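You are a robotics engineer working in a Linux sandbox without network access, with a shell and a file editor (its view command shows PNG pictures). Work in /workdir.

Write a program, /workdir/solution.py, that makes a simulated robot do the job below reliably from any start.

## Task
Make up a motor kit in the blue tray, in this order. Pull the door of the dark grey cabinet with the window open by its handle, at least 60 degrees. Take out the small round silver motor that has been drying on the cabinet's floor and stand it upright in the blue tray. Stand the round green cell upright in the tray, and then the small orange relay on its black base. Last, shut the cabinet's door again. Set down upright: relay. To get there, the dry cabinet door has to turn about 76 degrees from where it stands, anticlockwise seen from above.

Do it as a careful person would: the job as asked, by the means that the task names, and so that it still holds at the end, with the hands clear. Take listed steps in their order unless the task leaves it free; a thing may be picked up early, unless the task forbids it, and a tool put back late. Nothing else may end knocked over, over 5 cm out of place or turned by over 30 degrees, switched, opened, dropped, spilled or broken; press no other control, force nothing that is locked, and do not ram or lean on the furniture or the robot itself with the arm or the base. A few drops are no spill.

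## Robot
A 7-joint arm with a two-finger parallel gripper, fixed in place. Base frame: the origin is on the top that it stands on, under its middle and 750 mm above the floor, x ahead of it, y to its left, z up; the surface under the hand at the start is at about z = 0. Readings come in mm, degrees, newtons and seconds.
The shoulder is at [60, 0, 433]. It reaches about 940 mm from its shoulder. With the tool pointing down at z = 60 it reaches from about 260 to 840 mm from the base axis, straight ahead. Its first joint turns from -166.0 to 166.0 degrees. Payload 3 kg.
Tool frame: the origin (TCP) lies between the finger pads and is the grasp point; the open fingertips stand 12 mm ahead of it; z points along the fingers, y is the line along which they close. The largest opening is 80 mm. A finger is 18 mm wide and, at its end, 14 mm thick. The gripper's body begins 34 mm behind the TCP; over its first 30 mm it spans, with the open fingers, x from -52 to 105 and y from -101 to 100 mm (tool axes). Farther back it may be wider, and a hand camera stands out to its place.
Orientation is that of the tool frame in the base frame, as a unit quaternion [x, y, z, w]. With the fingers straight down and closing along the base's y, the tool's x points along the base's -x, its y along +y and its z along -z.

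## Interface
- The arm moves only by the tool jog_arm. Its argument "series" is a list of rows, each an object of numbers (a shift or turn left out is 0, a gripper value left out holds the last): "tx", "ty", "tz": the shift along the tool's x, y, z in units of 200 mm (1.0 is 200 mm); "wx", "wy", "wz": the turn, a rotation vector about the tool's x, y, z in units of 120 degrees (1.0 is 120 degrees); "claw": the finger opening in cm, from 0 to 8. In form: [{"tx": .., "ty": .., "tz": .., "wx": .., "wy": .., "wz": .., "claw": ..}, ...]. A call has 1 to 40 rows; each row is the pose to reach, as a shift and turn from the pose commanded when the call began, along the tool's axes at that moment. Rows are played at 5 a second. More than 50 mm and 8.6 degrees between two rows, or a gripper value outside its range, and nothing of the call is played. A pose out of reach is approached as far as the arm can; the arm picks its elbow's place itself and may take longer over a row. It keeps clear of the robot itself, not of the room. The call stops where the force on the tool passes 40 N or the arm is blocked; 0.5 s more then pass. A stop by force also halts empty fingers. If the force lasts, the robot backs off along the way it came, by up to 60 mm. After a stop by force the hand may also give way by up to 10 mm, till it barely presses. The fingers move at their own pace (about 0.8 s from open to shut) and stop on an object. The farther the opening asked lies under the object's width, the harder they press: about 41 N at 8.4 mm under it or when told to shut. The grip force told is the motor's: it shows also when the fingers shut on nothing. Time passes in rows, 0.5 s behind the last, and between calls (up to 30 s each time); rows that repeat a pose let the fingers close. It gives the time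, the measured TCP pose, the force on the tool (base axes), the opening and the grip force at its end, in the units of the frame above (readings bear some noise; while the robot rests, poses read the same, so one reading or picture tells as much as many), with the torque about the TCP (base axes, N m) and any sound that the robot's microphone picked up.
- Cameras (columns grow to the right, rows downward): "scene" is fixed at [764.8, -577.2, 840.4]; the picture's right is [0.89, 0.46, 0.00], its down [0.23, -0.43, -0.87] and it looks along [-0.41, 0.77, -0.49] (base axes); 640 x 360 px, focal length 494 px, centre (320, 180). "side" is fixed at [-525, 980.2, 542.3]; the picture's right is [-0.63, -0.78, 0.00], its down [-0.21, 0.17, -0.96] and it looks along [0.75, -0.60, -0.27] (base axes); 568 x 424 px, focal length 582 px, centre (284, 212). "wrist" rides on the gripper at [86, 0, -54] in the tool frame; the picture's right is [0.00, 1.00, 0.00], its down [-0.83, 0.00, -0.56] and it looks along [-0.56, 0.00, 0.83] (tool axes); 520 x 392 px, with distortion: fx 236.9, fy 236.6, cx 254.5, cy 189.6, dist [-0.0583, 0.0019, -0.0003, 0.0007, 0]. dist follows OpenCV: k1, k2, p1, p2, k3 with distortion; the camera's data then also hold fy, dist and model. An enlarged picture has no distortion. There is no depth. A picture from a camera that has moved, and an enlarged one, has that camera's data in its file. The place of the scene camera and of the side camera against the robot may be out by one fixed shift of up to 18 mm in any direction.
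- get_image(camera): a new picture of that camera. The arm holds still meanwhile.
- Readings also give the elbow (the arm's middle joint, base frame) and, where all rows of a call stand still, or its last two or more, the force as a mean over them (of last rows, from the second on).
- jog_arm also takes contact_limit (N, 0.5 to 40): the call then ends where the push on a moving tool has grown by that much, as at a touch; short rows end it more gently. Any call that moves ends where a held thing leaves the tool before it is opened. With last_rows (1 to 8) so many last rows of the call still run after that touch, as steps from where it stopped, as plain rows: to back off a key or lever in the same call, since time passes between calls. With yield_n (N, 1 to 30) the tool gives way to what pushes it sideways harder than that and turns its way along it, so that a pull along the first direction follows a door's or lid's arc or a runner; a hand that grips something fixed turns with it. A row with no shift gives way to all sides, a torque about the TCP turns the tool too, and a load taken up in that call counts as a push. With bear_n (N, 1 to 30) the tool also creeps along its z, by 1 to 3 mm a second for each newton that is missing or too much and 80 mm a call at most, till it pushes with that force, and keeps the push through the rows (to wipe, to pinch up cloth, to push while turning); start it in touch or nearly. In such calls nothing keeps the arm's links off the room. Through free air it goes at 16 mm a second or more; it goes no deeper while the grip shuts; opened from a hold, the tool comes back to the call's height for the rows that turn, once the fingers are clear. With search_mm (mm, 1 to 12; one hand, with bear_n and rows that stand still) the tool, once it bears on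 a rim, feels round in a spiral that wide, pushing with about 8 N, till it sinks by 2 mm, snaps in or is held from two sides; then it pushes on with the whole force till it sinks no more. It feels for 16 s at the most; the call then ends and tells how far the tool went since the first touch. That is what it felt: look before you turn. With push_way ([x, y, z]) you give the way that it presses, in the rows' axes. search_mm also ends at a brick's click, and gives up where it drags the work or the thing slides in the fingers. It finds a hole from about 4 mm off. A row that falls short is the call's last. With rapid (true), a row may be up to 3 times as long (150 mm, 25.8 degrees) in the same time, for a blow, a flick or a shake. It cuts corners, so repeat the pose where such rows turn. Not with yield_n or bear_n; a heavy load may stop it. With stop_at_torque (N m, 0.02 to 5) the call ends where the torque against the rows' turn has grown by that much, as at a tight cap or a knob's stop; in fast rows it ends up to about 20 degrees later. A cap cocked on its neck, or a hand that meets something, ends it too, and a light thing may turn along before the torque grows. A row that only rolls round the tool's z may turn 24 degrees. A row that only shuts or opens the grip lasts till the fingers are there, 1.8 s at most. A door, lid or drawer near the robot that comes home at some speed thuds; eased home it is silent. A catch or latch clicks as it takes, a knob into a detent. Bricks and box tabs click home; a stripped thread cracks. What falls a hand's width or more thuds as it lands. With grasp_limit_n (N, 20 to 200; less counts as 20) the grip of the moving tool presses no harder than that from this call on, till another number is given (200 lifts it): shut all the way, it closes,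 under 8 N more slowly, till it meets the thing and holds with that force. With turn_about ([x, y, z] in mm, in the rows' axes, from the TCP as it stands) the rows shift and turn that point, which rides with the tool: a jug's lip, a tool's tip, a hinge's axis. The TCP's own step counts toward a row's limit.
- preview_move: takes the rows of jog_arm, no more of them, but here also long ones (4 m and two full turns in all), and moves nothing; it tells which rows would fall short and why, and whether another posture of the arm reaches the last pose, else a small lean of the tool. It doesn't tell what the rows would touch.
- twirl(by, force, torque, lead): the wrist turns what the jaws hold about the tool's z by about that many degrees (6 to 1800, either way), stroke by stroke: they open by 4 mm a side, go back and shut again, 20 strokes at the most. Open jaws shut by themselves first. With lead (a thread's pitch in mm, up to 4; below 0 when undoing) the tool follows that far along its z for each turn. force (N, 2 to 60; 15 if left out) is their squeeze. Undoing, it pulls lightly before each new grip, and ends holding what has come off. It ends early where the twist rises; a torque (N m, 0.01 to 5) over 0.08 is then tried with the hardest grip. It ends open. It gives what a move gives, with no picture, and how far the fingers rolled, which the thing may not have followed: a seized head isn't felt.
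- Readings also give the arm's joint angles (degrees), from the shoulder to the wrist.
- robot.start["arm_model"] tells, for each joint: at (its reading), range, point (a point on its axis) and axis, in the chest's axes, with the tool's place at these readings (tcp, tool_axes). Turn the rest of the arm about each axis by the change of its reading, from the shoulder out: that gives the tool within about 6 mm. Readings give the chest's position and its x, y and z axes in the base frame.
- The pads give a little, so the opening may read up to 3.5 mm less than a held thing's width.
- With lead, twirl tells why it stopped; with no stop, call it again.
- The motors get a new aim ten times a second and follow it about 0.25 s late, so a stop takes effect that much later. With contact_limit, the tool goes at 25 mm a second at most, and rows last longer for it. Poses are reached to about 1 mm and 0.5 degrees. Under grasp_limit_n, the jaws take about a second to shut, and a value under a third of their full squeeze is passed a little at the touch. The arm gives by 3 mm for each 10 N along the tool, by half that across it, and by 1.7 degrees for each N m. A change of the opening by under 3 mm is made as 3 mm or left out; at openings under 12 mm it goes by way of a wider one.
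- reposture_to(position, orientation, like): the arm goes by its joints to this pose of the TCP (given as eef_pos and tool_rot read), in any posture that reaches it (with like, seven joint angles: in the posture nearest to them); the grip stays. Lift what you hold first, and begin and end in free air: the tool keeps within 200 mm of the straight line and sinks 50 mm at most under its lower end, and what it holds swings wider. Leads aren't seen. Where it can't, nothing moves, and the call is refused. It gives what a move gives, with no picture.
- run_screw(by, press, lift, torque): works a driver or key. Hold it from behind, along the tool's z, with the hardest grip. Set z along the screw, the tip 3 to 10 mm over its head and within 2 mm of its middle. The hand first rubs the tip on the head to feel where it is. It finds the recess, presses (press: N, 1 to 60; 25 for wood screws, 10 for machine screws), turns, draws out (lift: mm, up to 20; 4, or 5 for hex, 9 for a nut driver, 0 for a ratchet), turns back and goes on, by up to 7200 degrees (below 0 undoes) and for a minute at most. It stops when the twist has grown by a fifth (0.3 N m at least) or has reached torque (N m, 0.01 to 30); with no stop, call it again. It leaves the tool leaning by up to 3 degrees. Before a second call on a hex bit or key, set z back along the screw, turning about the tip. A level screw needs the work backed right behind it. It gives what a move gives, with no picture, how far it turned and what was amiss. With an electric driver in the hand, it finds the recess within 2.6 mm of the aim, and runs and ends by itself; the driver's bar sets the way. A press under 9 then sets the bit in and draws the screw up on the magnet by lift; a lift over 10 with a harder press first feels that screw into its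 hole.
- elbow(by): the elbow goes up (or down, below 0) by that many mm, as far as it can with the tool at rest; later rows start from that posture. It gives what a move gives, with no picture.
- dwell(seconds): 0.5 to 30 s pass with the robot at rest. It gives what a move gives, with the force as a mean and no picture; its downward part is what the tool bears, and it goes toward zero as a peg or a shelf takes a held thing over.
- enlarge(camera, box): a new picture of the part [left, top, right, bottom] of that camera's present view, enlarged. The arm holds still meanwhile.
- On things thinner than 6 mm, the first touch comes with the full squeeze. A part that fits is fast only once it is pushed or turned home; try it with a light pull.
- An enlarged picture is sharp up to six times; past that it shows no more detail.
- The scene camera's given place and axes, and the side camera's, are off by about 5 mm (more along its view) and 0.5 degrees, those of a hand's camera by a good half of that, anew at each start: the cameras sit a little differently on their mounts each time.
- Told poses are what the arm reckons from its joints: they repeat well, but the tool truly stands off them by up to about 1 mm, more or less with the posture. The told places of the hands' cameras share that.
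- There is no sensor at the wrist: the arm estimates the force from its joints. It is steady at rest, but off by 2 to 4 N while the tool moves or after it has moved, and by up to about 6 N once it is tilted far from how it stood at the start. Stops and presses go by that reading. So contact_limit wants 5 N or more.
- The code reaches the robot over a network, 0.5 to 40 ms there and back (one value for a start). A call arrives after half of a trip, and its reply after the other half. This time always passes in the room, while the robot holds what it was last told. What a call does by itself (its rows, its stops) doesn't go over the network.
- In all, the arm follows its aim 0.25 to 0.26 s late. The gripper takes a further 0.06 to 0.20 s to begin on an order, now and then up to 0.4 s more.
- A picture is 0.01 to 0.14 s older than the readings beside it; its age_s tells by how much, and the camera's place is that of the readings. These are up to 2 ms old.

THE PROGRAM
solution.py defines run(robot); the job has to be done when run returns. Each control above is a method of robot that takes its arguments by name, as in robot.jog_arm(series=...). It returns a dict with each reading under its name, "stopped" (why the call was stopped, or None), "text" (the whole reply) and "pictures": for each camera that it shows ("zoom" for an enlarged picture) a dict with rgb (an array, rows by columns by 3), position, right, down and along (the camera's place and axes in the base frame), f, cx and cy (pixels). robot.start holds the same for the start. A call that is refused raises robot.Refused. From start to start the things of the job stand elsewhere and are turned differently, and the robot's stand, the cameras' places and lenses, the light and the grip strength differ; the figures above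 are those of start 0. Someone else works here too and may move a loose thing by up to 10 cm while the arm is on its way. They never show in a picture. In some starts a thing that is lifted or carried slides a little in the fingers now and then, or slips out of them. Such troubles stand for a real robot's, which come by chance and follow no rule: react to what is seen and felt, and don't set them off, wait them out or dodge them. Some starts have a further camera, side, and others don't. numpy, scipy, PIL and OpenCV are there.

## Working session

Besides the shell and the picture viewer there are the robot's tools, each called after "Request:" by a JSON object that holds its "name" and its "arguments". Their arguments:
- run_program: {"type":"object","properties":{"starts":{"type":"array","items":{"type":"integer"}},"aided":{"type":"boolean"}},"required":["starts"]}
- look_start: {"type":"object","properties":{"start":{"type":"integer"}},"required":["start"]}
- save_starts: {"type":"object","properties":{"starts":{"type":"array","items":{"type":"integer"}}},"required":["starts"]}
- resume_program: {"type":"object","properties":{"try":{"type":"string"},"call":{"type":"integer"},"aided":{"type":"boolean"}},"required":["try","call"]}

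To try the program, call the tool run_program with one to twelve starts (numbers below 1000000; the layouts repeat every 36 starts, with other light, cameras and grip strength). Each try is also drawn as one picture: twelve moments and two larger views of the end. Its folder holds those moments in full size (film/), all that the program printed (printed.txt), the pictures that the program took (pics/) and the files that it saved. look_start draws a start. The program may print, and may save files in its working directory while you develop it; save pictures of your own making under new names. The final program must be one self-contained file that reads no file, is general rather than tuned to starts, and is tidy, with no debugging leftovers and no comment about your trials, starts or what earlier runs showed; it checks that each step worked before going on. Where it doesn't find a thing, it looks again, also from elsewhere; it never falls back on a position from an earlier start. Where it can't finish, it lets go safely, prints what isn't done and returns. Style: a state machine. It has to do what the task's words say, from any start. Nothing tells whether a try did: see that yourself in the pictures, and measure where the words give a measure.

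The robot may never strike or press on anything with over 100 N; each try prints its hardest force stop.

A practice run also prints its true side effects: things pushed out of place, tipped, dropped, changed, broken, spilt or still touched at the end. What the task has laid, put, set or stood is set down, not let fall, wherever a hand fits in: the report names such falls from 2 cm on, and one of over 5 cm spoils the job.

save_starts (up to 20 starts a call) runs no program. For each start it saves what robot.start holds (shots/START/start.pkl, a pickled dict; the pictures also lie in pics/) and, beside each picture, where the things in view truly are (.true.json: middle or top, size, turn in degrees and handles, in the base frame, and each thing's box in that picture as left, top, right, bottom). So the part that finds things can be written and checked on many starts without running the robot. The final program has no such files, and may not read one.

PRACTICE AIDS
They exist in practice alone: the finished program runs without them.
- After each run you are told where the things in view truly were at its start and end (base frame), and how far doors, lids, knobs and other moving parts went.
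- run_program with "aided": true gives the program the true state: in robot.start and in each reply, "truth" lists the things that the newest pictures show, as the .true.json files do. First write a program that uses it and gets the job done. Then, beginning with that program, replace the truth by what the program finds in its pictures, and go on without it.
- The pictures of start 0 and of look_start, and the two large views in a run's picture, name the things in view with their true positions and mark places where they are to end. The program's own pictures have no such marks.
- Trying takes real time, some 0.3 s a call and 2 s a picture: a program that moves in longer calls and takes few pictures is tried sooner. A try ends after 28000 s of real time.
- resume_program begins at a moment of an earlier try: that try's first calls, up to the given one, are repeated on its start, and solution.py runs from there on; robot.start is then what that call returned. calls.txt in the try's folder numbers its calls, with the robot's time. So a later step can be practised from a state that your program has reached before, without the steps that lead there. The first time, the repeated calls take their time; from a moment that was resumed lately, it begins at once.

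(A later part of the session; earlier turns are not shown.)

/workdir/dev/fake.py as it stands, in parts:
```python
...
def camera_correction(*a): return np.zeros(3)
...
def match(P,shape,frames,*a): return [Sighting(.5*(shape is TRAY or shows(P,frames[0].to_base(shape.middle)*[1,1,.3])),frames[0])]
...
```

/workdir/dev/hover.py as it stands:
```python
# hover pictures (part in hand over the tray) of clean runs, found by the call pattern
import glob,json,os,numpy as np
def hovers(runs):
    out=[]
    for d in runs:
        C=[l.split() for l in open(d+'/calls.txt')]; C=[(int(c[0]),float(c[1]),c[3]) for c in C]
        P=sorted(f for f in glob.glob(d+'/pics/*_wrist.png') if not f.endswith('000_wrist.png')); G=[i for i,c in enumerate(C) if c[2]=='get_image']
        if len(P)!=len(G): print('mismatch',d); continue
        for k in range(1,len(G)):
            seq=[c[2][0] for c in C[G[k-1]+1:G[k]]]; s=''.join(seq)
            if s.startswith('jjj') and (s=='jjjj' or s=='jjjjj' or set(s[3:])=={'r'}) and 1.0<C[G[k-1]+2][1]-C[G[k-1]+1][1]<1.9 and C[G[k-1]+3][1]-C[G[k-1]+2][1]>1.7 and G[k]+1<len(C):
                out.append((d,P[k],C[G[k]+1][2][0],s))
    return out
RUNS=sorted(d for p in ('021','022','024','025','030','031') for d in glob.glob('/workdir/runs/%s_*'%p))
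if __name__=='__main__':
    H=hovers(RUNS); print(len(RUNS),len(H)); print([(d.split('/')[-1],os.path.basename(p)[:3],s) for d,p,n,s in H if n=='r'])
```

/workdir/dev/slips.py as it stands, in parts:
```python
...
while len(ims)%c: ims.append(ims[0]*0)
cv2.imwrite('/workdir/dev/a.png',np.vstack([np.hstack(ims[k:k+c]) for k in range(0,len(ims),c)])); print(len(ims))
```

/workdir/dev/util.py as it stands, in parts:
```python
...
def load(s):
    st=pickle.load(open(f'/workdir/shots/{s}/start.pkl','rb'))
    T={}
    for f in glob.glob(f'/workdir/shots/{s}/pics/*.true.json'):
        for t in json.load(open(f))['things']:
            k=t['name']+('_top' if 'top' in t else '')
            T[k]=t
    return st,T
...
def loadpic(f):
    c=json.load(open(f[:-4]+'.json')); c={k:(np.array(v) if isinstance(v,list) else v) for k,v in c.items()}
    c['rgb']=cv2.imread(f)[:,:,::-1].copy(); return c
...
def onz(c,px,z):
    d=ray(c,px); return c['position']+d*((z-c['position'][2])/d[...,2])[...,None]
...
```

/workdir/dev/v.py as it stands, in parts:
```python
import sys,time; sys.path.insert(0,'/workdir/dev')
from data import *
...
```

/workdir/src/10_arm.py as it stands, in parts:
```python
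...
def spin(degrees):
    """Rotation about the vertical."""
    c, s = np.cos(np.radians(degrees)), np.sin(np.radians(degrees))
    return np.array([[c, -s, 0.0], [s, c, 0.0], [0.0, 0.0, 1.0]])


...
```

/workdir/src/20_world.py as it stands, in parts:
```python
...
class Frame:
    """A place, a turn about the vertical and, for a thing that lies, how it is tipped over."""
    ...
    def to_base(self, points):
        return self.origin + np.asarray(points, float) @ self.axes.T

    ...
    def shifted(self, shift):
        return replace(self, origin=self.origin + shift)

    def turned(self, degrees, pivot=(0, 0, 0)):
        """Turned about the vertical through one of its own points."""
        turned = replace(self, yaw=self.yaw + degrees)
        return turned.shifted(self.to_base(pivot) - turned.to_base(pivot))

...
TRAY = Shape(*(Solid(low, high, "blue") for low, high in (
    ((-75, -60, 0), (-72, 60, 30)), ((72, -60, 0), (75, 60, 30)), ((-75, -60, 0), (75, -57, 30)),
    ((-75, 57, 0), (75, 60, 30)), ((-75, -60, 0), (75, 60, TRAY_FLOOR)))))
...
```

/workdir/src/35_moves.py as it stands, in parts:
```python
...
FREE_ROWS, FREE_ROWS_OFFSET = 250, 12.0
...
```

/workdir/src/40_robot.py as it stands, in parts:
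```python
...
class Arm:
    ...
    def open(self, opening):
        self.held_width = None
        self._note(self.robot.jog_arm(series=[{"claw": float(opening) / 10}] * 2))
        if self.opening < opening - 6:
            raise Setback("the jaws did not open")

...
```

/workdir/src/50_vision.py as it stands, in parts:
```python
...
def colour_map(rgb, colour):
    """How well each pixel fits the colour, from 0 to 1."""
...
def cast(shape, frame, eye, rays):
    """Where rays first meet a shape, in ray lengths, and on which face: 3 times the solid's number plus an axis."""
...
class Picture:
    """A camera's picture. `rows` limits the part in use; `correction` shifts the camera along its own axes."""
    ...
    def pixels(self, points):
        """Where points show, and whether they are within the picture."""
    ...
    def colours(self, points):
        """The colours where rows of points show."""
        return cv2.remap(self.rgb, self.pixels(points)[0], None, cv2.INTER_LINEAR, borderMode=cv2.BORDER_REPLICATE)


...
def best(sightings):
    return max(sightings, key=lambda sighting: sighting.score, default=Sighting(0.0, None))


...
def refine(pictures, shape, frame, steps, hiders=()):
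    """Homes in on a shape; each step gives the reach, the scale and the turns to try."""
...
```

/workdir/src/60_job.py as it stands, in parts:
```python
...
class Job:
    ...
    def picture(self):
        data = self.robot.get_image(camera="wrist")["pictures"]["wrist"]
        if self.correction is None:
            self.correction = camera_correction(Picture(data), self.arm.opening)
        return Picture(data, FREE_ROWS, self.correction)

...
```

```bash
cd /workdir && cat > dev/hov2.py <<'EOF'
import sys; sys.path.insert(0,'/workdir/dev')
from v import *
from util import load, loadpic, onz
from hover import *
import pickle
H=hovers(RUNS); out=[]
rng=np.random.default_rng(0)
part=int(sys.argv[1]); cache={}
for d,p,n,s in H:
    if RUNS.index(d)%2!=part: continue
    P=sorted(f for f in glob.glob(d+'/pics/*_wrist.png') if not f.endswith('000_wrist.png'))
    if d not in cache:
        c=camera_correction(Picture(loadpic(P[0])),80.)
        data=loadpic(P[-1]); pic=Picture(data,FREE_ROWS,c); at=onz(data,[255,135],15)*[1,1,0]
        f=best(match([pic],TRAY,[Frame(at,y) for y in range(0,180,15)],60,4))
        f=refine([pic],TRAY,f.frame,((24, 3, (-10, -5, 0, 5, 10)), (6, 1.5, (-3, -1.5, 0, 1.5, 3)), (2, 1, (-0.7, 0, 0.7))))
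        cache[d]=(c,f)
    c,f=cache[d]; fr=f.frame
    if f.score<0.45: print('weak',d,f.score); continue
    data=loadpic(p)
    row=dict(run=d.split('/')[-1],pic=p,n=n,fr=(fr.origin,fr.yaw),c=c)
    for nm,rows in (('free',FREE_ROWS),('full',None)):
        pic=Picture(data,rows,c)
        row[nm]=match([pic],TRAY,[fr],4,1.5)[0].score
        w=match([pic],TRAY,[fr],60,2)[0]
        row[nm+'_w']=(w.score,np.linalg.norm(w.frame.origin-fr.origin))
        neg=[]
        for r in (12,20,35,60):
            for k in range(2):
                a=rng.uniform(0,360); f2=fr.shifted(spin(a)@[r,0,0]).turned(rng.uniform(-10,10))
                neg.append(match([pic],TRAY,[f2],4,1.5)[0].score)
        row[nm+'_neg']=neg
    out.append(row)
pickle.dump(out,open('/workdir/dev/hov2_%d.pkl'%part,'wb'))
EOF
python dev/hov2.py 0 & python dev/hov2.py 1; wait
cat > dev/hov3.py <<'EOF'
import pickle,numpy as np
out=sum((pickle.load(open('/workdir/dev/hov2_%d.pkl'%i,'rb')) for i in (0,1)),[])
print(len(out))
for r in sorted(out,key=lambda r:r['free'])[:26]:
    print(r['run'],r['pic'][-13:-10],r['n'],'free %.2f full %.2f'%(r['free'],r['full']),'wide free %.2f %.0f full %.2f %.0f'%(*r['free_w'],*r['full_w']))
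for nm in ('free','full'):
    N=np.array([r[nm+'_neg'] for r in out]).reshape(len(out),4,2).transpose(1,0,2).reshape(4,-1)
    print(nm,'neg pct 50/90/99', np.round(np.percentile(N,[50,90,99],axis=1).T,2).tolist(), 'pos', np.round(np.percentile([r[nm] for r in out],[1,5,10,50]),2).tolist())
    print('off>6',[(r['run'],r['pic'][-13:-10],np.round(r[nm+'_w'],2).tolist()) for r in out if r[nm+'_w'][1]>6])
EOF
python dev/hov3.py
```

```text
218
031_start98873 067 r free 0.13 full 0.20 wide free 0.16 9 full 0.25 9
022_start18009 065 r free 0.16 full 0.21 wide free 0.15 2 full 0.21 4
025_start9729 068 r free 0.18 full 0.22 wide free 0.17 3 full 0.22 0
031_start94435 084 r free 0.21 full 0.30 wide free 0.20 0 full 0.29 0
030_start56695 065 r free 0.23 full 0.26 wide free 0.23 2 full 0.26 2
021_start91 056 r free 0.24 full 0.30 wide free 0.24 3 full 0.29 0
025_start9394 052 r free 0.25 full 0.30 wide free 0.24 2 full 0.29 0
025_start9394 155 j free 0.27 full 0.73 wide free 0.26 2 full 0.73 3
021_start83 110 r free 0.29 full 0.34 wide free 0.30 2 full 0.34 2
025_start9394 122 r free 0.29 full 0.46 wide free 0.29 2 full 0.45 2
025_start10108 081 r free 0.30 full 0.50 wide free 0.28 4 full 0.49 2
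021_start100 067 r free 0.30 full 0.35 wide free 0.28 4 full 0.40 28
021_start75 080 j free 0.30 full 0.30 wide free 0.30 4 full 0.30 4
024_start3013 108 j free 0.31 full 0.35 wide free 0.31 4 full 0.35 4
030_start56695 171 j free 0.32 full 0.47 wide free 0.31 2 full 0.47 3
022_start25212 106 j free 0.33 full 0.39 wide free 0.36 8 full 0.41 6
025_start8656 138 j free 0.33 full 0.39 wide free 0.34 6 full 0.39 4
025_start9729 188 j free 0.34 full 0.51 wide free 0.34 2 full 0.52 2
031_start91479 080 j free 0.34 full 0.34 wide free 0.34 2 full 0.34 2
031_start104792 112 j free 0.34 full 0.52 wide free 0.36 3 full 0.54 3
024_start5396 116 j free 0.34 full 0.57 wide free 0.35 0 full 0.58 0
030_start60669 072 j free 0.34 full 0.46 wide free 0.34 3 full 0.46 2
024_start5794 080 j free 0.35 full 0.49 wide free 0.35 4 full 0.48 3
022_start10806 108 j free 0.36 full 0.41 wide free 0.37 3 full 0.42 3
031_start94435 117 j free 0.36 full 0.47 wide free 0.37 2 full 0.47 2
022_start14407 079 j free 0.36 full 0.52 wide free 0.35 0 full 0.50 0
free neg pct 50/90/99 [[0.29, 0.39, 0.46], [0.22, 0.31, 0.4], [0.13, 0.24, 0.35], [0.05, 0.15, 0.24]] pos [0.18, 0.3, 0.35, 0.52]
off>6 [('022_start25212', '106', [0.36, 8.0]), ('025_start8656', '138', [0.34, 6.32]), ('031_start97394', '105', [0.55, 8.0]), ('024_start6191', '105', [0.4, 7.21]), ('025_start8295', '056', [0.69, 6.32]), ('031_start98873', '067', [0.16, 8.94])]
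full neg pct 50/90/99 [[0.33, 0.41, 0.49], [0.24, 0.33, 0.4], [0.16, 0.27, 0.36], [0.06, 0.18, 0.26]] pos [0.23, 0.35, 0.43, 0.59]
off>6 [('021_start100', '067', [0.4, 28.28]), ('022_start25212', '052', [0.41, 17.89]), ('022_start25212', '106', [0.41, 6.32]), ('031_start97394', '105', [0.65, 6.32]), ('025_start8295', '056', [0.69, 6.32]), ('031_start98873', '067', [0.25, 8.94])]
```

```bash
cd /workdir && cat > dev/hov4.py <<'EOF'
import sys; sys.path.insert(0,'/workdir/dev')
from v import *
from util import loadpic, drawbox
import pickle
out=sum((pickle.load(open('/workdir/dev/hov2_%d.pkl'%i,'rb')) for i in (0,1)),[])
ims=[]
for r in sorted(out,key=lambda r:r['free'])[:12]:
    d=loadpic(r['pic']); im=d['rgb'][:,:,::-1].copy(); fr=Frame(*r['fr'])
    pic=Picture(d,None,r['c']); C=fr.to_base(TRAY.corners); px=pic.pixels(C)[0]
    for p in px: cv2.circle(im,tuple(int(v) for v in p),3,(0,0,255),-1)
    cv2.putText(im,'%s %.2f %.2f'%(r['run'][9:],r['free'],r['full']),(4,20),0,0.7,(0,255,255),2)
    ims.append(cv2.resize(im,(390,294)))
cv2.imwrite('/workdir/dev/a.png',np.vstack([np.hstack(ims[i:i+4]) for i in range(0,12,4)]))
EOF
python dev/hov4.py; grep -n "TRAY" src/20_world.py; sed -n 1,236p src/20_world.py
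```

```text
102:TRAY_FLOOR = 3.0
103:TRAY = Shape(*(Solid(low, high, "blue") for low, high in (
105:    ((-75, 57, 0), (75, 60, 30)), ((-75, -60, 0), (75, 60, TRAY_FLOOR)))))
106:TRAY_WALLS = Shape(*TRAY.solids[:4])
186:                  (TRAY_WALLS, self.tray), *self.parts.items()]
199:        return BENCH_TOP + [self.tray.box(TRAY.solids[4].low, TRAY.solids[4].high)]
202:        return self.tray is not None and (np.abs(self.tray.to_local(point)[:2]) < TRAY.high[:2] - 6).all()
217:        height = CABINET_FLOOR if self.in_cabinet(point) else TRAY_FLOOR if self.in_tray(point) else 0.0
# --------------------------------------------------------------------------
# The things of the job and the room they take up
# --------------------------------------------------------------------------

@dataclass
class Frame:
    """A place, a turn about the vertical and, for a thing that lies, how it is tipped over."""
    origin: np.ndarray
    yaw: float = 0.0
    rest: np.ndarray = field(default_factory=lambda: np.eye(3))

    @property
    def axes(self):
        return spin(self.yaw) @ self.rest

    @property
    def upright(self):
        return self.rest[2, 2] > 0.9

    @property
    def on_end(self):
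        return abs(self.rest[2, 2]) > 0.9

    def to_base(self, points):
        return self.origin + np.asarray(points, float) @ self.axes.T

    def to_local(self, points):
        return (np.asarray(points, float) - self.origin) @ self.axes

    def shifted(self, shift):
        return replace(self, origin=self.origin + shift)

    def turned(self, degrees, pivot=(0, 0, 0)):
        """Turned about the vertical through one of its own points."""
        turned = replace(self, yaw=self.yaw + degrees)
        return turned.shifted(self.to_base(pivot) - turned.to_base(pivot))

    def box(self, low, high, rounding=0.0):
        """An obstacle: middle, half sizes, yaw and the radius of its upright edges."""
        low, high = np.array(low, float), np.array(high, float)
        return np.r_[self.to_base((low + high) / 2), np.abs(self.rest) @ (high - low) / 2, self.yaw, rounding]


@dataclass(frozen=True)
class Solid:
    """A box, or the upright cylinder within it."""
    low: tuple
    high: tuple
    colour: str = None
    is_round: bool = False


class Shape:
    """Solids that make up a thing. Its frame has the origin under its foot and z along its height."""

    def __init__(self, *solids):
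        self.solids = solids
        self.corners = np.array([corner for solid in solids for corner in product(*zip(solid.low, solid.high))], float)
        self.low, self.high = self.corners.min(axis=0), self.corners.max(axis=0)
        self.middle, self.size = (self.low + self.high) / 2, self.high - self.low

    def boxes(self, frame):
        return [frame.box(solid.low, solid.high) for solid in self.solids]

    def resting(self, spot, yaw, rest=np.eye(3)):
        """Its frame when it rests on a level surface with its middle over the spot."""
        frame = Frame(np.zeros(3), yaw, rest)
        return frame.shifted(spot - [*frame.to_base(self.middle)[:2], frame.to_base(self.corners)[:, 2].min()])


class Part(Shape):
    """A part of the kit, with the ways to take it: (axis that the jaws close along, width, height)."""

    def __init__(self, name, solids, grips):
        super().__init__(*solids)
        self.name, self.grips = name, grips
        self.is_round = solids[0].is_round
        rolls = {0: 90} if self.is_round else {0: 95, 90: 100, 180: 95, 270: 100}
        self.lying_rests = [tipped(angle) @ spin(roll) for roll, angle in rolls.items()]

    def end_for_end(self, frame):
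        """The frame that puts it in the same place with its top and its foot swapped."""
        return Frame(frame.to_base(self.size[2] * UP), frame.yaw + 180, spin(180) @ frame.rest @ tipped(180))

    def boxes(self, frame):
        return [frame.box(self.low, self.high, self.high[0] if self.is_round and frame.upright else 0)]


def cylinder(radius, foot, top, colour=None, x=0.0):
    return Solid((x - radius, -radius, foot), (x + radius, radius, top), colour, True)


MOTOR = Part("motor", [cylinder(13.4, 0, 3.5), cylinder(13.2, 3.5, 37), cylinder(4.5, 37, 40),
                       cylinder(3.5, 42.5, 49, "orange")], [(1, 27, 24), (1, 27, 29), (1, 27, 35)])
CELL = Part("cell", [cylinder(13, 0, 49.8, "green"), cylinder(4, 49.8, 50)],
            [(1, 26, 31), (1, 26, 36), (1, 26, 42)])
RELAY = Part("relay", [Solid((-15, -11, 0), (15, 11, 4), "black"), cylinder(8, 4, 22, "orange", x=-4.5),
                       Solid((8.5, -7, 4), (11.5, 7, 24), "orange"), Solid((-13, -6, 24), (13, 6, 26))],
             [(1, 16, 19.5), (0, 26, 19.5)])
KIT = (MOTOR, CELL, RELAY)

TRAY_FLOOR = 3.0
TRAY = Shape(*(Solid(low, high, "blue") for low, high in (
    ((-75, -60, 0), (-72, 60, 30)), ((72, -60, 0), (75, 60, 30)), ((-75, -60, 0), (75, -57, 30)),
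    ((-75, 57, 0), (75, 60, 30)), ((-75, -60, 0), (75, 60, TRAY_FLOOR)))))
TRAY_WALLS = Shape(*TRAY.solids[:4])

# The cabinet's frame: origin on the bench under the hinge, x into the cabinet, y along the shut door.
CABINET_FLOOR = 100.0
BENCH_EDGE = 372.0
HANDLE, HANDLE_WIDTH = np.array([-40.0, 333.0, 250.0]), 10.0
DOOR = Shape(Solid((-8, -3, 100), (10, 357, 400), "dark"), Solid((-8.5, 23, 125), (10.5, 331, 376), "dark"))
HANDLE_BAR = Shape(Solid((-46, 327, 188), (-34, 339, 312)), Solid((-46, 327, 188), (0, 339, 200)),
                   Solid((-46, 327, 300), (0, 339, 312)))
CABINET = Shape(Solid((11, -3, 0), (291, 357, 400), "dark"), Solid((10, 7, 12), (11, 347, 96), "pale"),
                Solid((9, 180, 36), (10, 256, 66), "dark"), *DOOR.solids)
CABINET_PANEL = Shape(Solid((10, 7, 12), (11, 347, 96), "pale"), Solid((9, 180, 36), (10, 256, 66), "black"),
                      Solid((-8, -3, 100), (10, 357, 123), "black"))
# The cabinet's base, back, roof, sides, shelf and switch.
CABINET_WALLS = Shape(*(Solid(*corners) for corners in (
    ((8, -3, 0), (291, 357, CABINET_FLOOR)), ((270, -3, 0), (291, 357, 400)), ((10, -3, 384), (291, 357, 400)),
    ((10, -3, 0), (291, 14, 400)), ((10, 341, 0), (291, 357, 400)), ((55, -3, 276), (291, 357, 286)),
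    ((-6, 298, 22), (10, 329, 70)))))
# Room kept for the bench's instruments, which stand beyond the cabinet's hinge side.
INSTRUMENTS = Shape(Solid((-1200, -600, 0), (300, -150, 150)), Solid((-1200, -600, 0), (300, -200, 370)))
# The test jig's base, its lid and the lid's handle.
JIG = Shape(Solid((-65, -55, 0), (65, 55, 40), "dark"), Solid((-56, -45, 40), (56, 45, 64)),
            *(Solid((left, back, 58), (right, 74, 66), "black")
              for left, right, back in ((-33, 33, 67), (-33, -26, 43), (26, 33, 43))))

BASE = Frame(np.zeros(3))
# The bench itself, with the flat things that lie on it, and with small things that may stand on it.
BENCH_TOP, BENCH_FLATS, BENCH_CLUTTER = ([BASE.box((-3000, -3000, -100), (3000, 3000, z))] for z in (0, 20, 50))
# Until the cabinet is found, anything of its height may stand anywhere round the robot.
UNKNOWN = [BASE.turned(yaw).box((400, -3000, 0), (3000, 3000, 410)) for yaw in range(0, 360, 45)]
STAND_PLATE = Shape(Solid((-210, -138, 57), (143, 215, 101)))
STAND = [BASE.box(STAND_PLATE.low - 6, STAND_PLATE.high + 6), BASE.box((-130, -130, 0), (130, 130, 70), 130),
         BASE.box((-205, 130, 100), (-135, 200, 1200), 35)]
OWN_COLUMN = [BASE.box((-95, -95, 100), (135, 95, 200), 70), BASE.box((-10, -70, 100), (130, 70, 400), 70),
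              BASE.box((-55, -115, 365), (175, 115, 500), 115)]


def distance_to(boxes, points, far=130):
    """Distance from each point to the nearest of the boxes, up to `far`."""
    boxes, points = np.array(boxes, np.float32), np.asarray(points, np.float32)
    x, y, z = (np.ascontiguousarray(points[..., k]) for k in range(3))
    cos, sin = np.cos(np.radians(boxes[:, 6])), np.sin(np.radians(boxes[:, 6]))
    spans = (boxes[:, 3:6] * np.abs([cos, cos, np.ones_like(cos)]).T
             + boxes[:, [4, 3, 5]] * np.abs([sin, sin, np.zeros_like(sin)]).T + far)
    low, high = (x.min(), y.min(), z.min()), (x.max(), y.max(), z.max())
    near = ((boxes[:, :3] + spans > low) & (boxes[:, :3] - spans < high)).all(axis=1)
    nearest = np.full(x.shape, far, np.float32)
    for (cx, cy, cz, hx, hy, hz, _, rounding), c, s in zip(boxes[near], cos[near], sin[near]):
        a = np.abs((x - cx) * c + (y - cy) * s) - hx + rounding
        b = np.abs((y - cy) * c - (x - cx) * s) - hy + rounding
        flat = signed_length(a, b) - rounding
        nearest = np.minimum(nearest, signed_length(flat, np.abs(z - cz) - hz))
    return nearest


def signed_length(a, b):
    """Distance from a corner's inside, given the distances beyond its two sides; negative within."""
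    return np.sqrt(np.maximum(a, 0) ** 2 + np.maximum(b, 0) ** 2) + np.minimum(np.maximum(a, b), 0)


@dataclass
class Room:
    """Where things were last seen. The jig's place is kept in the cabinet's frame."""
    cabinet: Frame = None
    door_angle: float = 0.0
    tray: Frame = None
    parts: dict = field(default_factory=dict)
    jig_place: tuple = (-470, -17, 0)

    @property
    def door(self):
        return self.cabinet and self.cabinet.turned(self.door_angle)

    @property
    def jig(self):
        return Frame(self.cabinet.to_base(self.jig_place), self.cabinet.yaw)

    def things(self, without=None):
        """The shapes that stand on the bench, each with its frame."""
        things = [(CABINET_WALLS, self.cabinet), (DOOR, self.door), (HANDLE_BAR, self.door),
                  (TRAY_WALLS, self.tray), *self.parts.items()]
        return [(shape, frame) for shape, frame in things if frame and shape is not without]

    def solids(self, without=None):
        return [box for shape, frame in self.things(without) for box in shape.boxes(frame)]

    def boxes(self, without=None):
        """All that the arm has to clear, the bench's top apart."""
        if not self.cabinet:
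            return STAND + UNKNOWN
        return STAND + self.solids(without) + INSTRUMENTS.boxes(self.cabinet) + JIG.boxes(self.jig)

    def floors(self):
        return BENCH_TOP + [self.tray.box(TRAY.solids[4].low, TRAY.solids[4].high)]

    def in_tray(self, point):
        return self.tray is not None and (np.abs(self.tray.to_local(point)[:2]) < TRAY.high[:2] - 6).all()

    def in_cabinet(self, point):
        x, y, _ = self.cabinet.to_local(point)
        return 10 < x < 291 and -3 < y < 357

    def to_edge(self, points):
        """How far points are within the bench's front edge."""
        return BENCH_EDGE - self.cabinet.to_local(points)[..., 1]

    def beyond_edge(self, margin):
        """A box round all that is nearer to the bench's front edge than the margin, or past it."""
        return self.cabinet.box((-3000, BENCH_EDGE - margin, -100), (3000, 3000, 3000))

    def floor_under(self, point):
        height = CABINET_FLOOR if self.in_cabinet(point) else TRAY_FLOOR if self.in_tray(point) else 0.0
        return np.array([point[0], point[1], height])

    def middle_of(self, part):
        return self.parts[part].to_base(part.middle)

    def stands_in_tray(self, part):
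        return part in self.parts and self.parts[part].upright and self.in_tray(self.middle_of(part))

    def move_tray(self, tray):
        """Takes the tray's new place; what stands in it has gone along."""
        if self.tray:
            tray = replace(tray, yaw=self.tray.yaw + wrap(tray.yaw - self.tray.yaw, 180))
            for part, frame in self.parts.items():
                if self.in_tray(self.middle_of(part)):
                    origin = tray.to_base(self.tray.to_local(frame.origin))
                    self.parts[part] = Frame(origin, frame.yaw + tray.yaw - self.tray.yaw, frame.rest)
        self.tray = tray
```

View /workdir/dev/a.png

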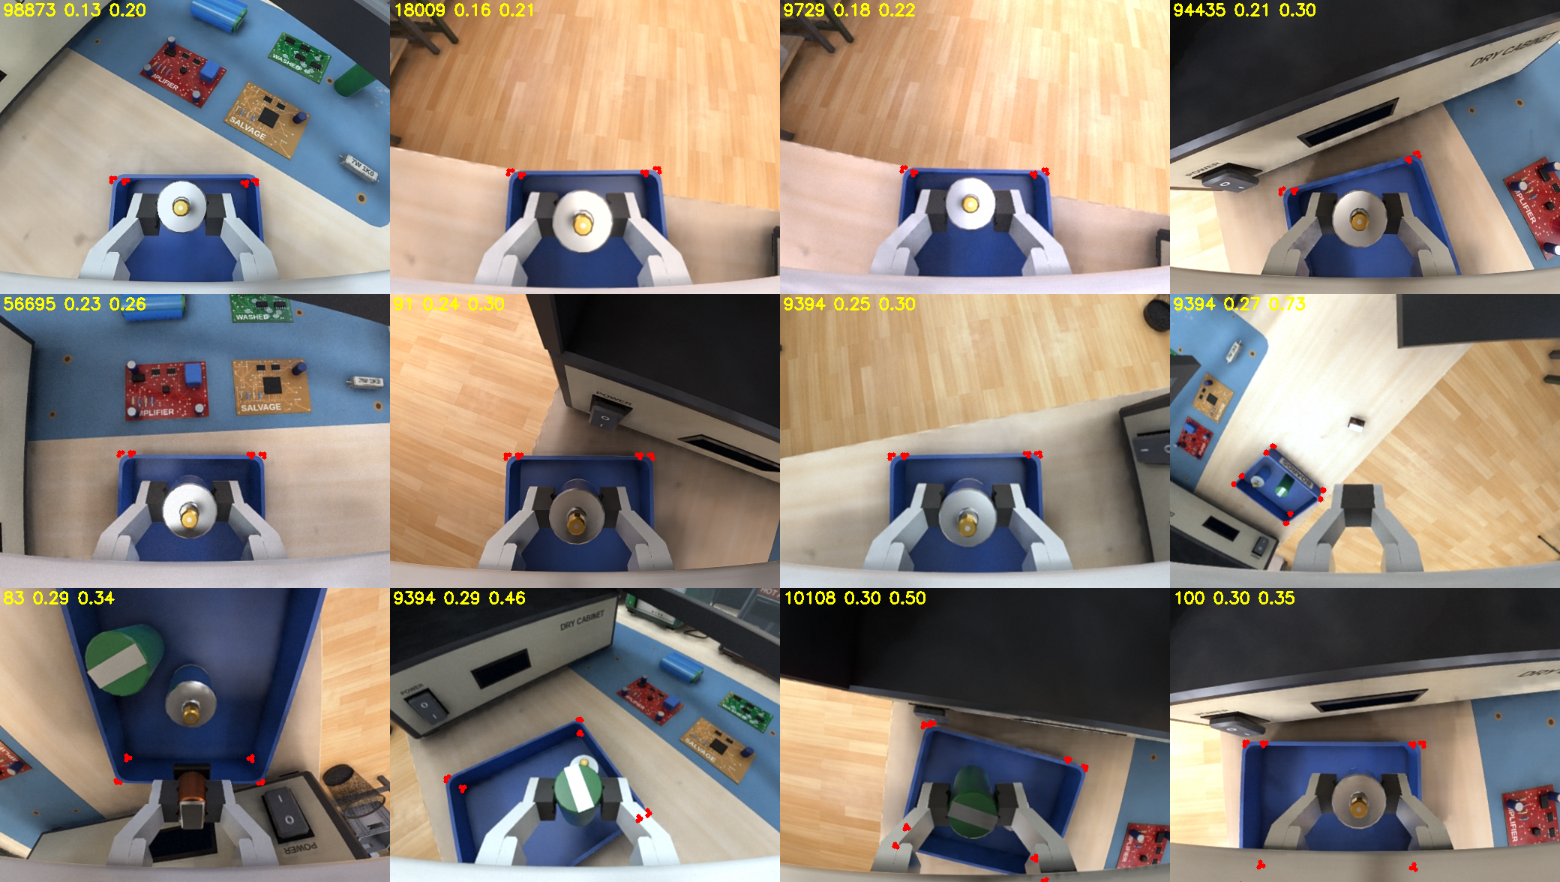

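```bash
cd /workdir && cat > dev/hov5.py <<'EOF'
import sys; sys.path.insert(0,'/workdir/dev')
from v import *
from util import loadpic
import pickle
out=sum((pickle.load(open('/workdir/dev/hov2_%d.pkl'%i,'rb')) for i in (0,1)),[])
def rim_fit(picture, tray, gap=6):
    """inside vs outside of far rim"""
    ring=np.vstack([np.linspace(a,b,20) for a,b in zip([(-1,-1),(1,-1),(1,1),(-1,1)],[(1,-1),(1,1),(-1,1),(-1,-1)])])
    res=[]
    inner=tray.to_base(np.c_[ring*(TRAY.high[:2]-gap),np.full(len(ring),30)])
    outer=tray.to_base(np.c_[ring*(TRAY.high[:2]+gap),np.full(len(ring),30)])
    pts=np.array([inner,outer])
    shown=picture.pixels(pts)[1].all(axis=0)
    covered=cast(TRAY,tray,picture.eye,np.float32(outer[None]-picture.eye))[1][0]>=0
    ok=shown&~covered
    blue=colour_map(picture.colours(pts),'blue')
    return (blue[0]-blue[1])[ok].mean() if ok.any() else 0, ok.sum()
rng=np.random.default_rng(0)
for gap in (5,8):
    pos=[];neg=[]
    for r in out:
        pic=Picture(loadpic(r['pic']),FREE_ROWS,r['c']); fr=Frame(*r['fr'])
        pos.append(rim_fit(pic,fr,gap))
        neg.append([[rim_fit(pic,fr.shifted(spin(rng.uniform(0,360))@[d,0,0]).turned(rng.uniform(-10,10)),gap)[0] for k in range(4)] for d in (12,20,35,60)])
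    pos=np.array(pos); N=np.array(neg).transpose(1,0,2).reshape(4,-1)
    print(gap,'pos',np.round(np.sort(pos[:,0])[:14],2).tolist(),np.round(np.percentile(pos[:,0],[10,50]),2).tolist(),'count min',np.sort(pos[:,1])[:5])
    print('  low',[(out[i]['run'],out[i]['pic'][-13:-10]) for i in np.argsort(pos[:,0])[:8]])
    print('  neg 50/75/90/99',np.round(np.percentile(N,[50,75,90,99],axis=1).T,2).tolist())
EOF
python dev/hov5.py
```

```text
5 pos [0.24, 0.31, 0.45, 0.51, 0.55, 0.55, 0.61, 0.63, 0.64, 0.66, 0.67, 0.68, 0.69, 0.69] [0.76, 0.97] count min [14. 15. 16. 16. 16.]
  low [('031_start97394', '105'), ('030_start57998', '074'), ('025_start10108', '052'), ('031_start97394', '080'), ('024_start1820', '052'), ('025_start7943', '055'), ('025_start8295', '056'), ('030_start57998', '096')]
  neg 50/75/90/99 [[0.26, 0.43, 0.58, 0.92], [0.09, 0.24, 0.41, 0.79], [0.03, 0.12, 0.32, 0.82], [0.01, 0.06, 0.17, 0.48]]
8 pos [0.0, 0.38, 0.66, 0.7, 0.72, 0.73, 0.74, 0.77, 0.77, 0.77, 0.78, 0.78, 0.79, 0.8] [0.83, 0.97] count min [ 0. 17. 17. 17. 17.]
  low [('031_start98873', '067'), ('022_start18009', '065'), ('025_start8295', '056'), ('025_start9729', '068'), ('025_start4999', '053'), ('024_start4999', '050'), ('024_start4602', '098'), ('025_start10831', '055')]
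  neg 50/75/90/99 [[0.48, 0.63, 0.8, 1.0], [0.21, 0.41, 0.59, 0.9], [0.06, 0.21, 0.43, 0.85], [0.03, 0.11, 0.3, 0.82]]
```

```bash
cd /workdir && cat > dev/hov5.py <<'EOF'
import sys; sys.path.insert(0,'/workdir/dev')
from v import *
from util import loadpic
import pickle
out=sum((pickle.load(open('/workdir/dev/hov2_%d.pkl'%i,'rb')) for i in (0,1)),[])
ring=np.vstack([np.linspace(a,b,20) for a,b in zip([(-1,-1),(1,-1),(1,1),(-1,1)],[(1,-1),(1,1),(-1,1),(-1,-1)])])
def rim_fit(picture, tray, gi, go):
    inner=tray.to_base(np.c_[ring*(TRAY.high[:2]-gi),np.full(len(ring),30)])
    outer=tray.to_base(np.c_[ring*(TRAY.high[:2]+go),np.full(len(ring),30)])
    pts=np.array([inner,outer])
    shown=picture.pixels(pts)[1].all(axis=0)
    covered=cast(TRAY,tray,picture.eye,np.float32(outer[None]-picture.eye))[1][0]>=0
    ok=shown&~covered
    blue=colour_map(picture.colours(pts),'blue')
    return (blue[0]-blue[1])[ok].mean() if ok.any() else 0, ok.sum()
rng=np.random.default_rng(0)
pics=[Picture(loadpic(r['pic']),None,r['c']) for r in out]
for rows in (250,260):
  for gi,go in ((4,7),(5,8),(5,10),(6,8)):
    pos=[];neg=[]
    for r,pic0 in zip(out,pics):
        import copy; pic=copy.copy(pic0); pic.rgb=pic0.rgb[:rows]; fr=Frame(*r['fr'])
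        pos.append(rim_fit(pic,fr,gi,go))
        neg.append([[rim_fit(pic,fr.shifted(spin(rng.uniform(0,360))@[d,0,0]).turned(rng.uniform(-10,10)),gi,go)[0] for k in range(4)] for d in (12,20,35,60)])
    pos=np.array(pos); N=np.array(neg).transpose(1,0,2).reshape(4,-1)
    print(rows,gi,go,'pos',np.round(np.sort(pos[:,0])[:10],2).tolist(),'count min',np.sort(pos[:,1])[:3])
    print('  low',[(out[i]['run'][9:],out[i]['pic'][-13:-10]) for i in np.argsort(pos[:,0])[:4]], ' neg pass@0.45',np.round((N>0.45).mean(axis=1),2).tolist())
N=np.array([r['free_neg'] for r in out]).reshape(len(out),4,2).transpose(1,0,2).reshape(4,-1); print('old pass',np.round((N>0.3).mean(axis=1),2).tolist())
EOF
python dev/hov5.py
```

```text
250 4 7 pos [0.31, 0.41, 0.46, 0.5, 0.5, 0.54, 0.54, 0.54, 0.57, 0.58] count min [17. 17. 17.]
  low [('57998', '074'), ('10108', '052'), ('57998', '096'), ('68685', '063')]  neg pass@0.45 [0.27, 0.09, 0.06, 0.01]
250 5 8 pos [0.3, 0.47, 0.55, 0.61, 0.62, 0.64, 0.67, 0.7, 0.7, 0.7] count min [17. 17. 17.]
  low [('57998', '074'), ('10108', '052'), ('1820', '052'), ('8295', '056')]  neg pass@0.45 [0.36, 0.13, 0.07, 0.03]
250 5 10 pos [0.29, 0.47, 0.55, 0.61, 0.64, 0.66, 0.68, 0.69, 0.7, 0.7] count min [18. 19. 19.]
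  low [('57998', '074'), ('10108', '052'), ('1820', '052'), ('8295', '056')]  neg pass@0.45 [0.48, 0.16, 0.08, 0.03]
250 6 8 pos [0.38, 0.48, 0.55, 0.63, 0.64, 0.7, 0.71, 0.74, 0.76, 0.76] count min [ 9. 17. 17.]
  low [('57998', '074'), ('18009', '065'), ('1820', '052'), ('8295', '056')]  neg pass@0.45 [0.41, 0.15, 0.07, 0.04]
260 4 7 pos [0.31, 0.41, 0.46, 0.5, 0.5, 0.54, 0.54, 0.54, 0.56, 0.58] count min [20. 21. 21.]
  low [('57998', '074'), ('10108', '052'), ('57998', '096'), ('68685', '063')]  neg pass@0.45 [0.22, 0.09, 0.04, 0.03]
260 5 8 pos [0.3, 0.47, 0.55, 0.61, 0.61, 0.64, 0.67, 0.69, 0.7, 0.7] count min [20. 21. 21.]
  low [('57998', '074'), ('10108', '052'), ('1820', '052'), ('8295', '056')]  neg pass@0.45 [0.35, 0.14, 0.07, 0.03]
260 5 10 pos [0.29, 0.47, 0.55, 0.61, 0.63, 0.66, 0.66, 0.68, 0.69, 0.7] count min [21. 22. 23.]
  low [('57998', '074'), ('10108', '052'), ('1820', '052'), ('8295', '056')]  neg pass@0.45 [0.47, 0.15, 0.06, 0.03]
260 6 8 pos [0.38, 0.51, 0.55, 0.63, 0.64, 0.69, 0.71, 0.73, 0.74, 0.75] count min [20. 21. 21.]
  low [('57998', '074'), ('18009', '065'), ('1820', '052'), ('8295', '056')]  neg pass@0.45 [0.42, 0.15, 0.08, 0.02]
old pass [0.44, 0.14, 0.03, 0.0]
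```

```bash
cd /workdir && cat > dev/hov4.py <<'EOF'
import sys; sys.path.insert(0,'/workdir/dev')
from v import *
from util import loadpic, drawbox
import pickle
out=sum((pickle.load(open('/workdir/dev/hov2_%d.pkl'%i,'rb')) for i in (0,1)),[])
ims=[]
for k in (('57998', '074'), ('10108', '052'), ('1820', '052')):
    r=[r for r in out if (r['run'][9:],r['pic'][-13:-10])==k][0]
    d=loadpic(r['pic']); im=d['rgb'][:,:,::-1].copy(); fr=Frame(*r['fr'])
    pic=Picture(d,None,r['c']); C=fr.to_base(TRAY.corners); px=pic.pixels(C)[0]
    for p in px: cv2.circle(im,tuple(int(v) for v in p),3,(0,0,255),-1)
    cv2.putText(im,'%s %.2f %.2f'%(r['run'][9:],r['free'],r['full']),(4,20),0,0.7,(0,255,255),2)
    ims.append(im)
cv2.imwrite('/workdir/dev/a.png',np.hstack(ims))
EOF
python dev/hov4.py; cat dev/fake.py | head -150
```

```text
# toy world for dry runs of planning + job logic. usage: fake.py mode starts...   mode: plain|slip|lie|move
import sys,time,io,contextlib,os,traceback; sys.path.insert(0,'/workdir/dev')
from util import *
exec(''.join(open(f'/workdir/src/{n}.py').read() for n in '00_head 10_arm 20_world 30_plan 35_moves 40_robot 50_vision 60_job'.split()))
NAMES={MOTOR:'damp motor',CELL:'cell with a tab',RELAY:'open relay'}
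class Fake:
    class Refused(Exception): pass
    def __init__(s,n,mode):
        st,T=load(n%36); s.K=Kinematics(st); s.q=np.array(st['joint angles']); s.w=80; s.start=st; s.mode=mode; s.rng=np.random.default_rng(n); s.n=0; s.hops=0
        o,R=hframe(T); t=T.get('blue board tray'); c=t['centre'] if t else T['blue board tray_top']['top']; t=t or T['blue board tray_top']
        s.W=Room(Frame(o,heading(R[:,0])),0,Frame(np.array(c)*[1,1,0],t['yaw']),{p:Frame(np.array([*T[k]['centre'][:2],T[k]['foot_top_z'][0]],float),T[k]['yaw']) for p,k in NAMES.items()})
        s.held=None; s.door=False; s.victim=KIT[s.rng.integers(1,3)] if mode=='knock' else KIT[s.rng.integers(3)] if mode!='plain' else None; s.count=s.rng.integers(3,45); s.notes=[]; s.path={}; s.hits={}
    def pose(s): p,R,_=s.K.forward(s.q); return p[0],R[0]
    def rep(s,stopped=None):
        p,R=s.pose(); s.n+=1; F=np.zeros(3); txt=''
        if s.door and s.W.door_angle<0.2: F=s.W.door.axes[:,0]*30*s.W.door_angle; txt='heard: click'
        return dict(eef_pos=p.tolist(),tool_rot=Rotation.from_matrix(R).as_quat().tolist(),contact_force=F.tolist(),opening=s.w,stopped=stopped,text=txt,**{'joint angles':s.q.tolist()})
    def carry(s):
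        p,R=s.pose()
        if s.door: s.W.door_angle=wrap(heading(s.W.cabinet.to_local(p))-heading(HANDLE))
        if s.held:
            part,o,A=s.held; s.W.parts[part]=Frame(p+R@o,0,R@A); s.path.setdefault(part.name,[]).append(s.W.cabinet.to_local(s.W.middle_of(part)))
    def settle(s,part,lie=False,scatter=0):
        f=s.W.parts[part]; A=f.axes
        for _ in range(200):
            m=f.to_base(part.middle)+scatter*s.rng.normal(size=3); spot=s.W.floor_under(m)
            if lie: g=part.resting(spot,s.rng.uniform(0,360),part.lying_rests[s.rng.integers(len(part.lying_rests))])
            elif A[2,2]>0.85: g=part.resting(spot,heading(A[:,0]))
            elif A[2,2]<-0.85: g=part.resting(spot,heading(A[:,0]),tipped(180))
            else: g=part.resting(spot,heading(A[:,2]),max(part.lying_rests,key=lambda r:r[2]@A[2]))
            if not scatter or (distance_to(s.W.boxes(without=part),g.to_base(part.corners)+[0,0,1]).min()>0.5 and s.W.cabinet.to_local(spot)[1]<355): break
        if lie and part.is_round and s.rng.random()<0.6:
            way=spin(g.yaw+90)[:,0]
            for _ in range(s.rng.integers(20,80)):
                h=g.shifted(way)
                if distance_to(s.W.boxes(without=part),h.to_base(part.corners)+[0,0,1]).min()<0.3:
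                    for h in (g.turned(a,part.middle).shifted(way*.5) for a in (2,-2)):
                        if distance_to(s.W.boxes(without=part),h.to_base(part.corners)+[0,0,1]).min()>=0.3: break
                    else: break
                if s.W.cabinet.to_local(h.to_base(part.middle))[1]>350 or s.W.floor_under(h.to_base(part.middle))[2]!=spot[2]: break
                g=h; way=spin(g.yaw+90)[:,0]
        s.W.parts[part]=g
    def watch(s,q):
        c,rad,p,A=s.K.spheres(q); W=s.W; held=s.held and s.held[0]
        near=[k for k in W.parts if k is not held and np.linalg.norm(W.middle_of(k)-p[-1])>45]
        things=[(CABINET_WALLS,W.cabinet,'cab'),(TRAY_WALLS,W.tray,'tray'),(STAND_PLATE,BASE,'plate'),(JIG,W.jig,'jig')]+[(k,W.parts[k],k.name) for k in near]+[(DOOR,W.door,'door')]
        balls={'links':(c[:,4:],rad[4:])}
        for n,S in (('hand',np.array(HAND_SPHERES,float)),('fingers',finger_spheres(s.w))): balls[n]=(p[:,None]+S[:,:3]@A.swapaxes(1,2),S[:,3])
        if held:
            part,o,B=s.held; L=o+np.linspace(13,part.size[2]-12,4)[:,None]*B[:,2]; balls['load']=(p[:,None]+L@A.swapaxes(1,2),12)
        for shape,f,name in things:
            for n,(cc,r) in balls.items():
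                g=(distance_to(shape.boxes(f),cc)-r).min()
                if g<s.hits.get(n+'-'+name,-1.5): s.hits[n+'-'+name]=round(float(g))
    def reposture_to(s,position,orientation,like): s.watch(np.linspace(s.q,like,8)); s.q=np.array(like); s.hops+=bool(s.held); s.top=max(getattr(s,'top',0),position[2]*bool(s.held)); s.carry(); return s.rep()
    def jog_arm(s,series,**k):
        assert 1<=len(series)<=40; p,R=s.pose(); last=np.zeros(6)
        for i,r in enumerate(series):
            v=np.array([r.get(n,0) for n in 'tx ty tz wx wy wz'.split()])*([200]*3+[120]*3)
            assert np.linalg.norm((v-last)[:3])<=50 and (Rotation.from_rotvec(v[3:],degrees=True)*Rotation.from_rotvec(last[3:],degrees=True).inv()).magnitude()<np.radians(8.6); last=v
            s.q=s.K.track(s.q,p+R@v[:3],R@Rotation.from_rotvec(v[3:],degrees=True).as_matrix())[0][0]; s.carry(); s.watch(s.q)
            if s.held:
                part=s.held[0]; f=s.W.parts[part]
                if 'contact_limit' in k and v[:3]@R[2]<0 and f.to_base(part.corners)[:,2].min()<s.W.floor_under(f.origin)[2]-0.5: return s.rep('touch')
                if part is s.victim and s.mode in('slip','lie') and 'contact_limit' not in k:
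                    s.count-=1
                    if s.count<0:
                        s.held=s.victim=None; s.w=0; s.settle(part,s.mode=='lie',25); g=s.W.parts[part]
                        s.notes.append('SLIP %s %s %.0f%s'%(part.name,s.W.cabinet.to_local(g.to_base(part.middle)).round(),wrap(g.yaw-s.W.cabinet.yaw),' tray' if s.W.in_tray(g.origin) else '')); return s.rep('left the tool')
            if s.w==0 and not s.held:
                P_=s.pose()[0]
                for part,f in s.W.parts.items():
                    m=f.to_base(part.middle); top=f.to_base(part.corners)[:,2].max()
                    if not f.upright and np.linalg.norm((P_-m)[:2])<10 and P_[2]-12<top:
                        if 'contact_limit' in k: return s.rep('touch')
                        d=(R@(np.array([series[-1].get(n,0) for n in ('tx','ty','tz')])))*[1,1,0]
                        if np.linalg.norm(d)>0.05 and not getattr(s,'rolled',0)==s.n: s.rolled=s.n; s.W.parts[part]=f.shifted(unit(d)*s.rng.uniform(7,16)); s.notes.append('ROLL')
            if 'claw' in r and i==0:
                assert 0<=r['claw']<=8
                if r['claw']>0:
                    s.w=r['claw']*10; s.door=False; s.W.door_angle=max(0,s.W.door_angle)
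                    if s.held:
                        part=s.held[0]; s.settle(part); s.held=None
                        if s.mode=='head' and part is CELL and s.victim: s.victim=None; s.W.parts[CELL]=CELL.end_for_end(s.W.parts[CELL]); s.notes.append('HEAD')
                else:
                    s.w=0
                    if np.linalg.norm((s.W.door.to_base(HANDLE)-p)[:2])<12 and p[2]>190: s.door=True; s.w=10
                    for part,f in s.W.parts.items():
                        l=f.to_local(p+6*R[:,2]*(not f.upright))
                        if np.hypot(*l[:2])<12.5 and 3<l[2]<part.size[2]+2: s.held=(part,(f.origin-p)@R,R.T@f.axes); s.w=part.size[2] if abs(f.axes[:,2]@R[:,1])>0.7 else 26 if part.is_round or abs(f.axes[:,0]@R[:,1])>0.7 else 15
        return s.rep()
    def get_image(s,camera):
        p,R=s.pose()
        if s.mode=='knock' and s.held and s.held[0] is s.victim and s.W.in_tray(s.W.middle_of(s.victim)):
            part=s.victim; s.held=s.victim=None; s.w=0; other=KIT[s.rng.integers(KIT.index(part))]; s.W.parts[part]=Frame(s.W.parts[other].origin+90*UP)
            keep=s.W.parts.pop(part); s.settle(other,True,18); s.W.parts[part]=keep; s.settle(part,s.rng.random()<.8,22)
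            s.notes.append('KNOCK '+' '.join('%s %s %.0f'%(k.name,s.W.tray.to_local(s.W.middle_of(k)).round(),wrap(s.W.parts[k].yaw-s.W.tray.yaw)) for k in (part,other)))
        if s.mode=='slide' and s.held and s.victim and s.held[0] is not RELAY and s.rng.random()<.6:
            part,o,B=s.held; d=s.rng.uniform(22,30); s.held=(part,o-d*B[:,2],B); s.victim=None; s.carry(); s.notes.append('SLID %s %.0f'%(part.name,d))
        if s.mode=='move' and s.victim and np.linalg.norm(s.W.middle_of(s.victim)-p)<85:
            part,f=s.victim,s.W.parts[s.victim]; s.victim=None
            for _ in range(300):
                g=f.shifted(spin(s.rng.uniform(0,360))[:,0]*s.rng.uniform(60,100)).turned(s.rng.normal(0,20)); l=s.W.cabinet.to_local(g.origin)
                if s.W.floor_under(g.origin)[2]==f.origin[2] and distance_to(s.W.boxes(without=part),g.origin[None]+[0,0,35])[0]>28 and l[1]<345 and (part is not MOTOR or l[0]>25): break
            s.W.parts[part]=g; s.notes.append('MOVED %s %s'%(part.name,l.round()))
        c,n=np.cos(np.radians(34)),np.sin(np.radians(34))
        return dict(pictures={'wrist':dict(s.start['pictures']['wrist'],position=p+R@CAMERA_PLACE,right=R[:,1],down=R@[-c,0,-n],along=R@[-n,0,c])})
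    def enlarge(s,camera,box):
        assert 0<=box[0]<box[2]<=520 and 0<=box[1]<box[3]<=392,box
        return dict(pictures={'zoom':s.get_image(camera)['pictures']['wrist']})
def cell_by_its_tab(p,room,f): return f if f.axes[:,2]@F.W.parts[CELL].axes[:,2]>0 else CELL.end_for_end(f)
def shows(P,pt): return all(p.pixels(pt)[1] for p in P)
def camera_correction(*a): return np.zeros(3)
NOISE=float(os.environ.get('NOISE',0))
def noisy(f,mm,deg,pivot=(0,0,0)): return f.turned(NOISE*deg*F.rng.normal(),pivot).shifted(NOISE*mm*F.rng.normal(size=3)*[1,1,0])
def locate_cabinet(P): return Sighting(.5,F.W.cabinet)
def measure_jig(p,g): F.notes.append('JIG'); return Sighting(.5*shows([p],F.W.jig.origin),noisy(F.W.jig,1.6,0))
def match(P,shape,frames,*a): return [Sighting(.5*(shape is TRAY or shows(P,frames[0].to_base(shape.middle)*[1,1,.3])),frames[0])]
def measure_cabinet(p,g): g=noisy(g,1.8,.45,(0,180,0)); F.notes.append('cab%s'%(F.W.cabinet.to_local(g.to_base((-470,50,0)))-[-470,50,0])[:2].round()); return Sighting(.5,g)
def measure_door(p,room,angles): return F.W.door_angle,.5
def find_tray(P,room,a,r): return Sighting(.5*shows(P,F.W.tray.origin),noisy(F.W.tray,1,.6))
def fit_part(P,room,part,f): g=F.W.parts[part]; return Sighting(.5*shows(P,F.W.middle_of(part)),g)
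def find_part(P,room,part,a,r,lie):
    if F.mode=='glare' and part is F.victim and F.W.door_angle<1 and part in room.parts and F.W.stands_in_tray(part): F.victim=None; F.notes.append('GLARE'); return []
    g=F.W.parts[part]; g=part.end_for_end(g) if g.axes[2,2]<-.85 else g; return [Sighting(.6,noisy(g,1.1,1.5,part.middle))] if shows(P,F.W.middle_of(part)) and np.linalg.norm((F.W.middle_of(part)-a)[:2])<r+40 and (lie or g.upright) else []
_pick,_carry,_swing=Job.pick,Job.carry,Job.swing_door
def carry(j):
    r=_carry(j); b=j.placing.choice; F.notes.append('%s(%.0f,%.0f,%d)%s %.0f z%.0f'%(j.part.name[0],j.hold.width,j.hold.place[2],j.hold.lean,'' if j.room.in_tray(b.origin) else 'STOOD' if b.upright else 'LAID',j.placing.cost,np.mean([p[0][2] for p in j.placing.poses[:21]])-j.placing.poses[-4][0][2] if len(j.placing.poses)>8 else -1)); return r
def swing(j,g): F.notes.append('door%d'%g); _swing(j,g)
Job.carry,Job.swing_door=carry,swing
if __name__=='__main__':
    for n in map(int,sys.argv[2:]):
        f=io.StringIO(); t=time.time(); F=Fake(n,sys.argv[1])
        with contextlib.redirect_stdout(f):
            try: run(F)
            except Exception: print(' '.join(traceback.format_exc().split('\n')[-4:]))
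        ok=all(F.W.stands_in_tray(p) for p in KIT) and F.W.door_angle<1
        L=[l for l in f.getvalue().split('\n') if l and 'The kit stands' not in l and 'slipped' not in l]
        import pickle; pickle.dump((F.path,F.W.cabinet.to_local(F.W.tray.to_base(TRAY.corners)),F.W.cabinet.to_local(np.zeros(3))),open('/tmp/path_%d.pkl'%n,'wb'))
        print(n,'ok' if ok else 'FAIL','%.0fs'%(time.time()-t),F.n,'hops %d/%.0f'%(F.hops,F.top),'|',' | '.join(F.notes),dict(Counter(L)) or '','HIT %s'%F.hits if F.hits else '',flush=True)
```

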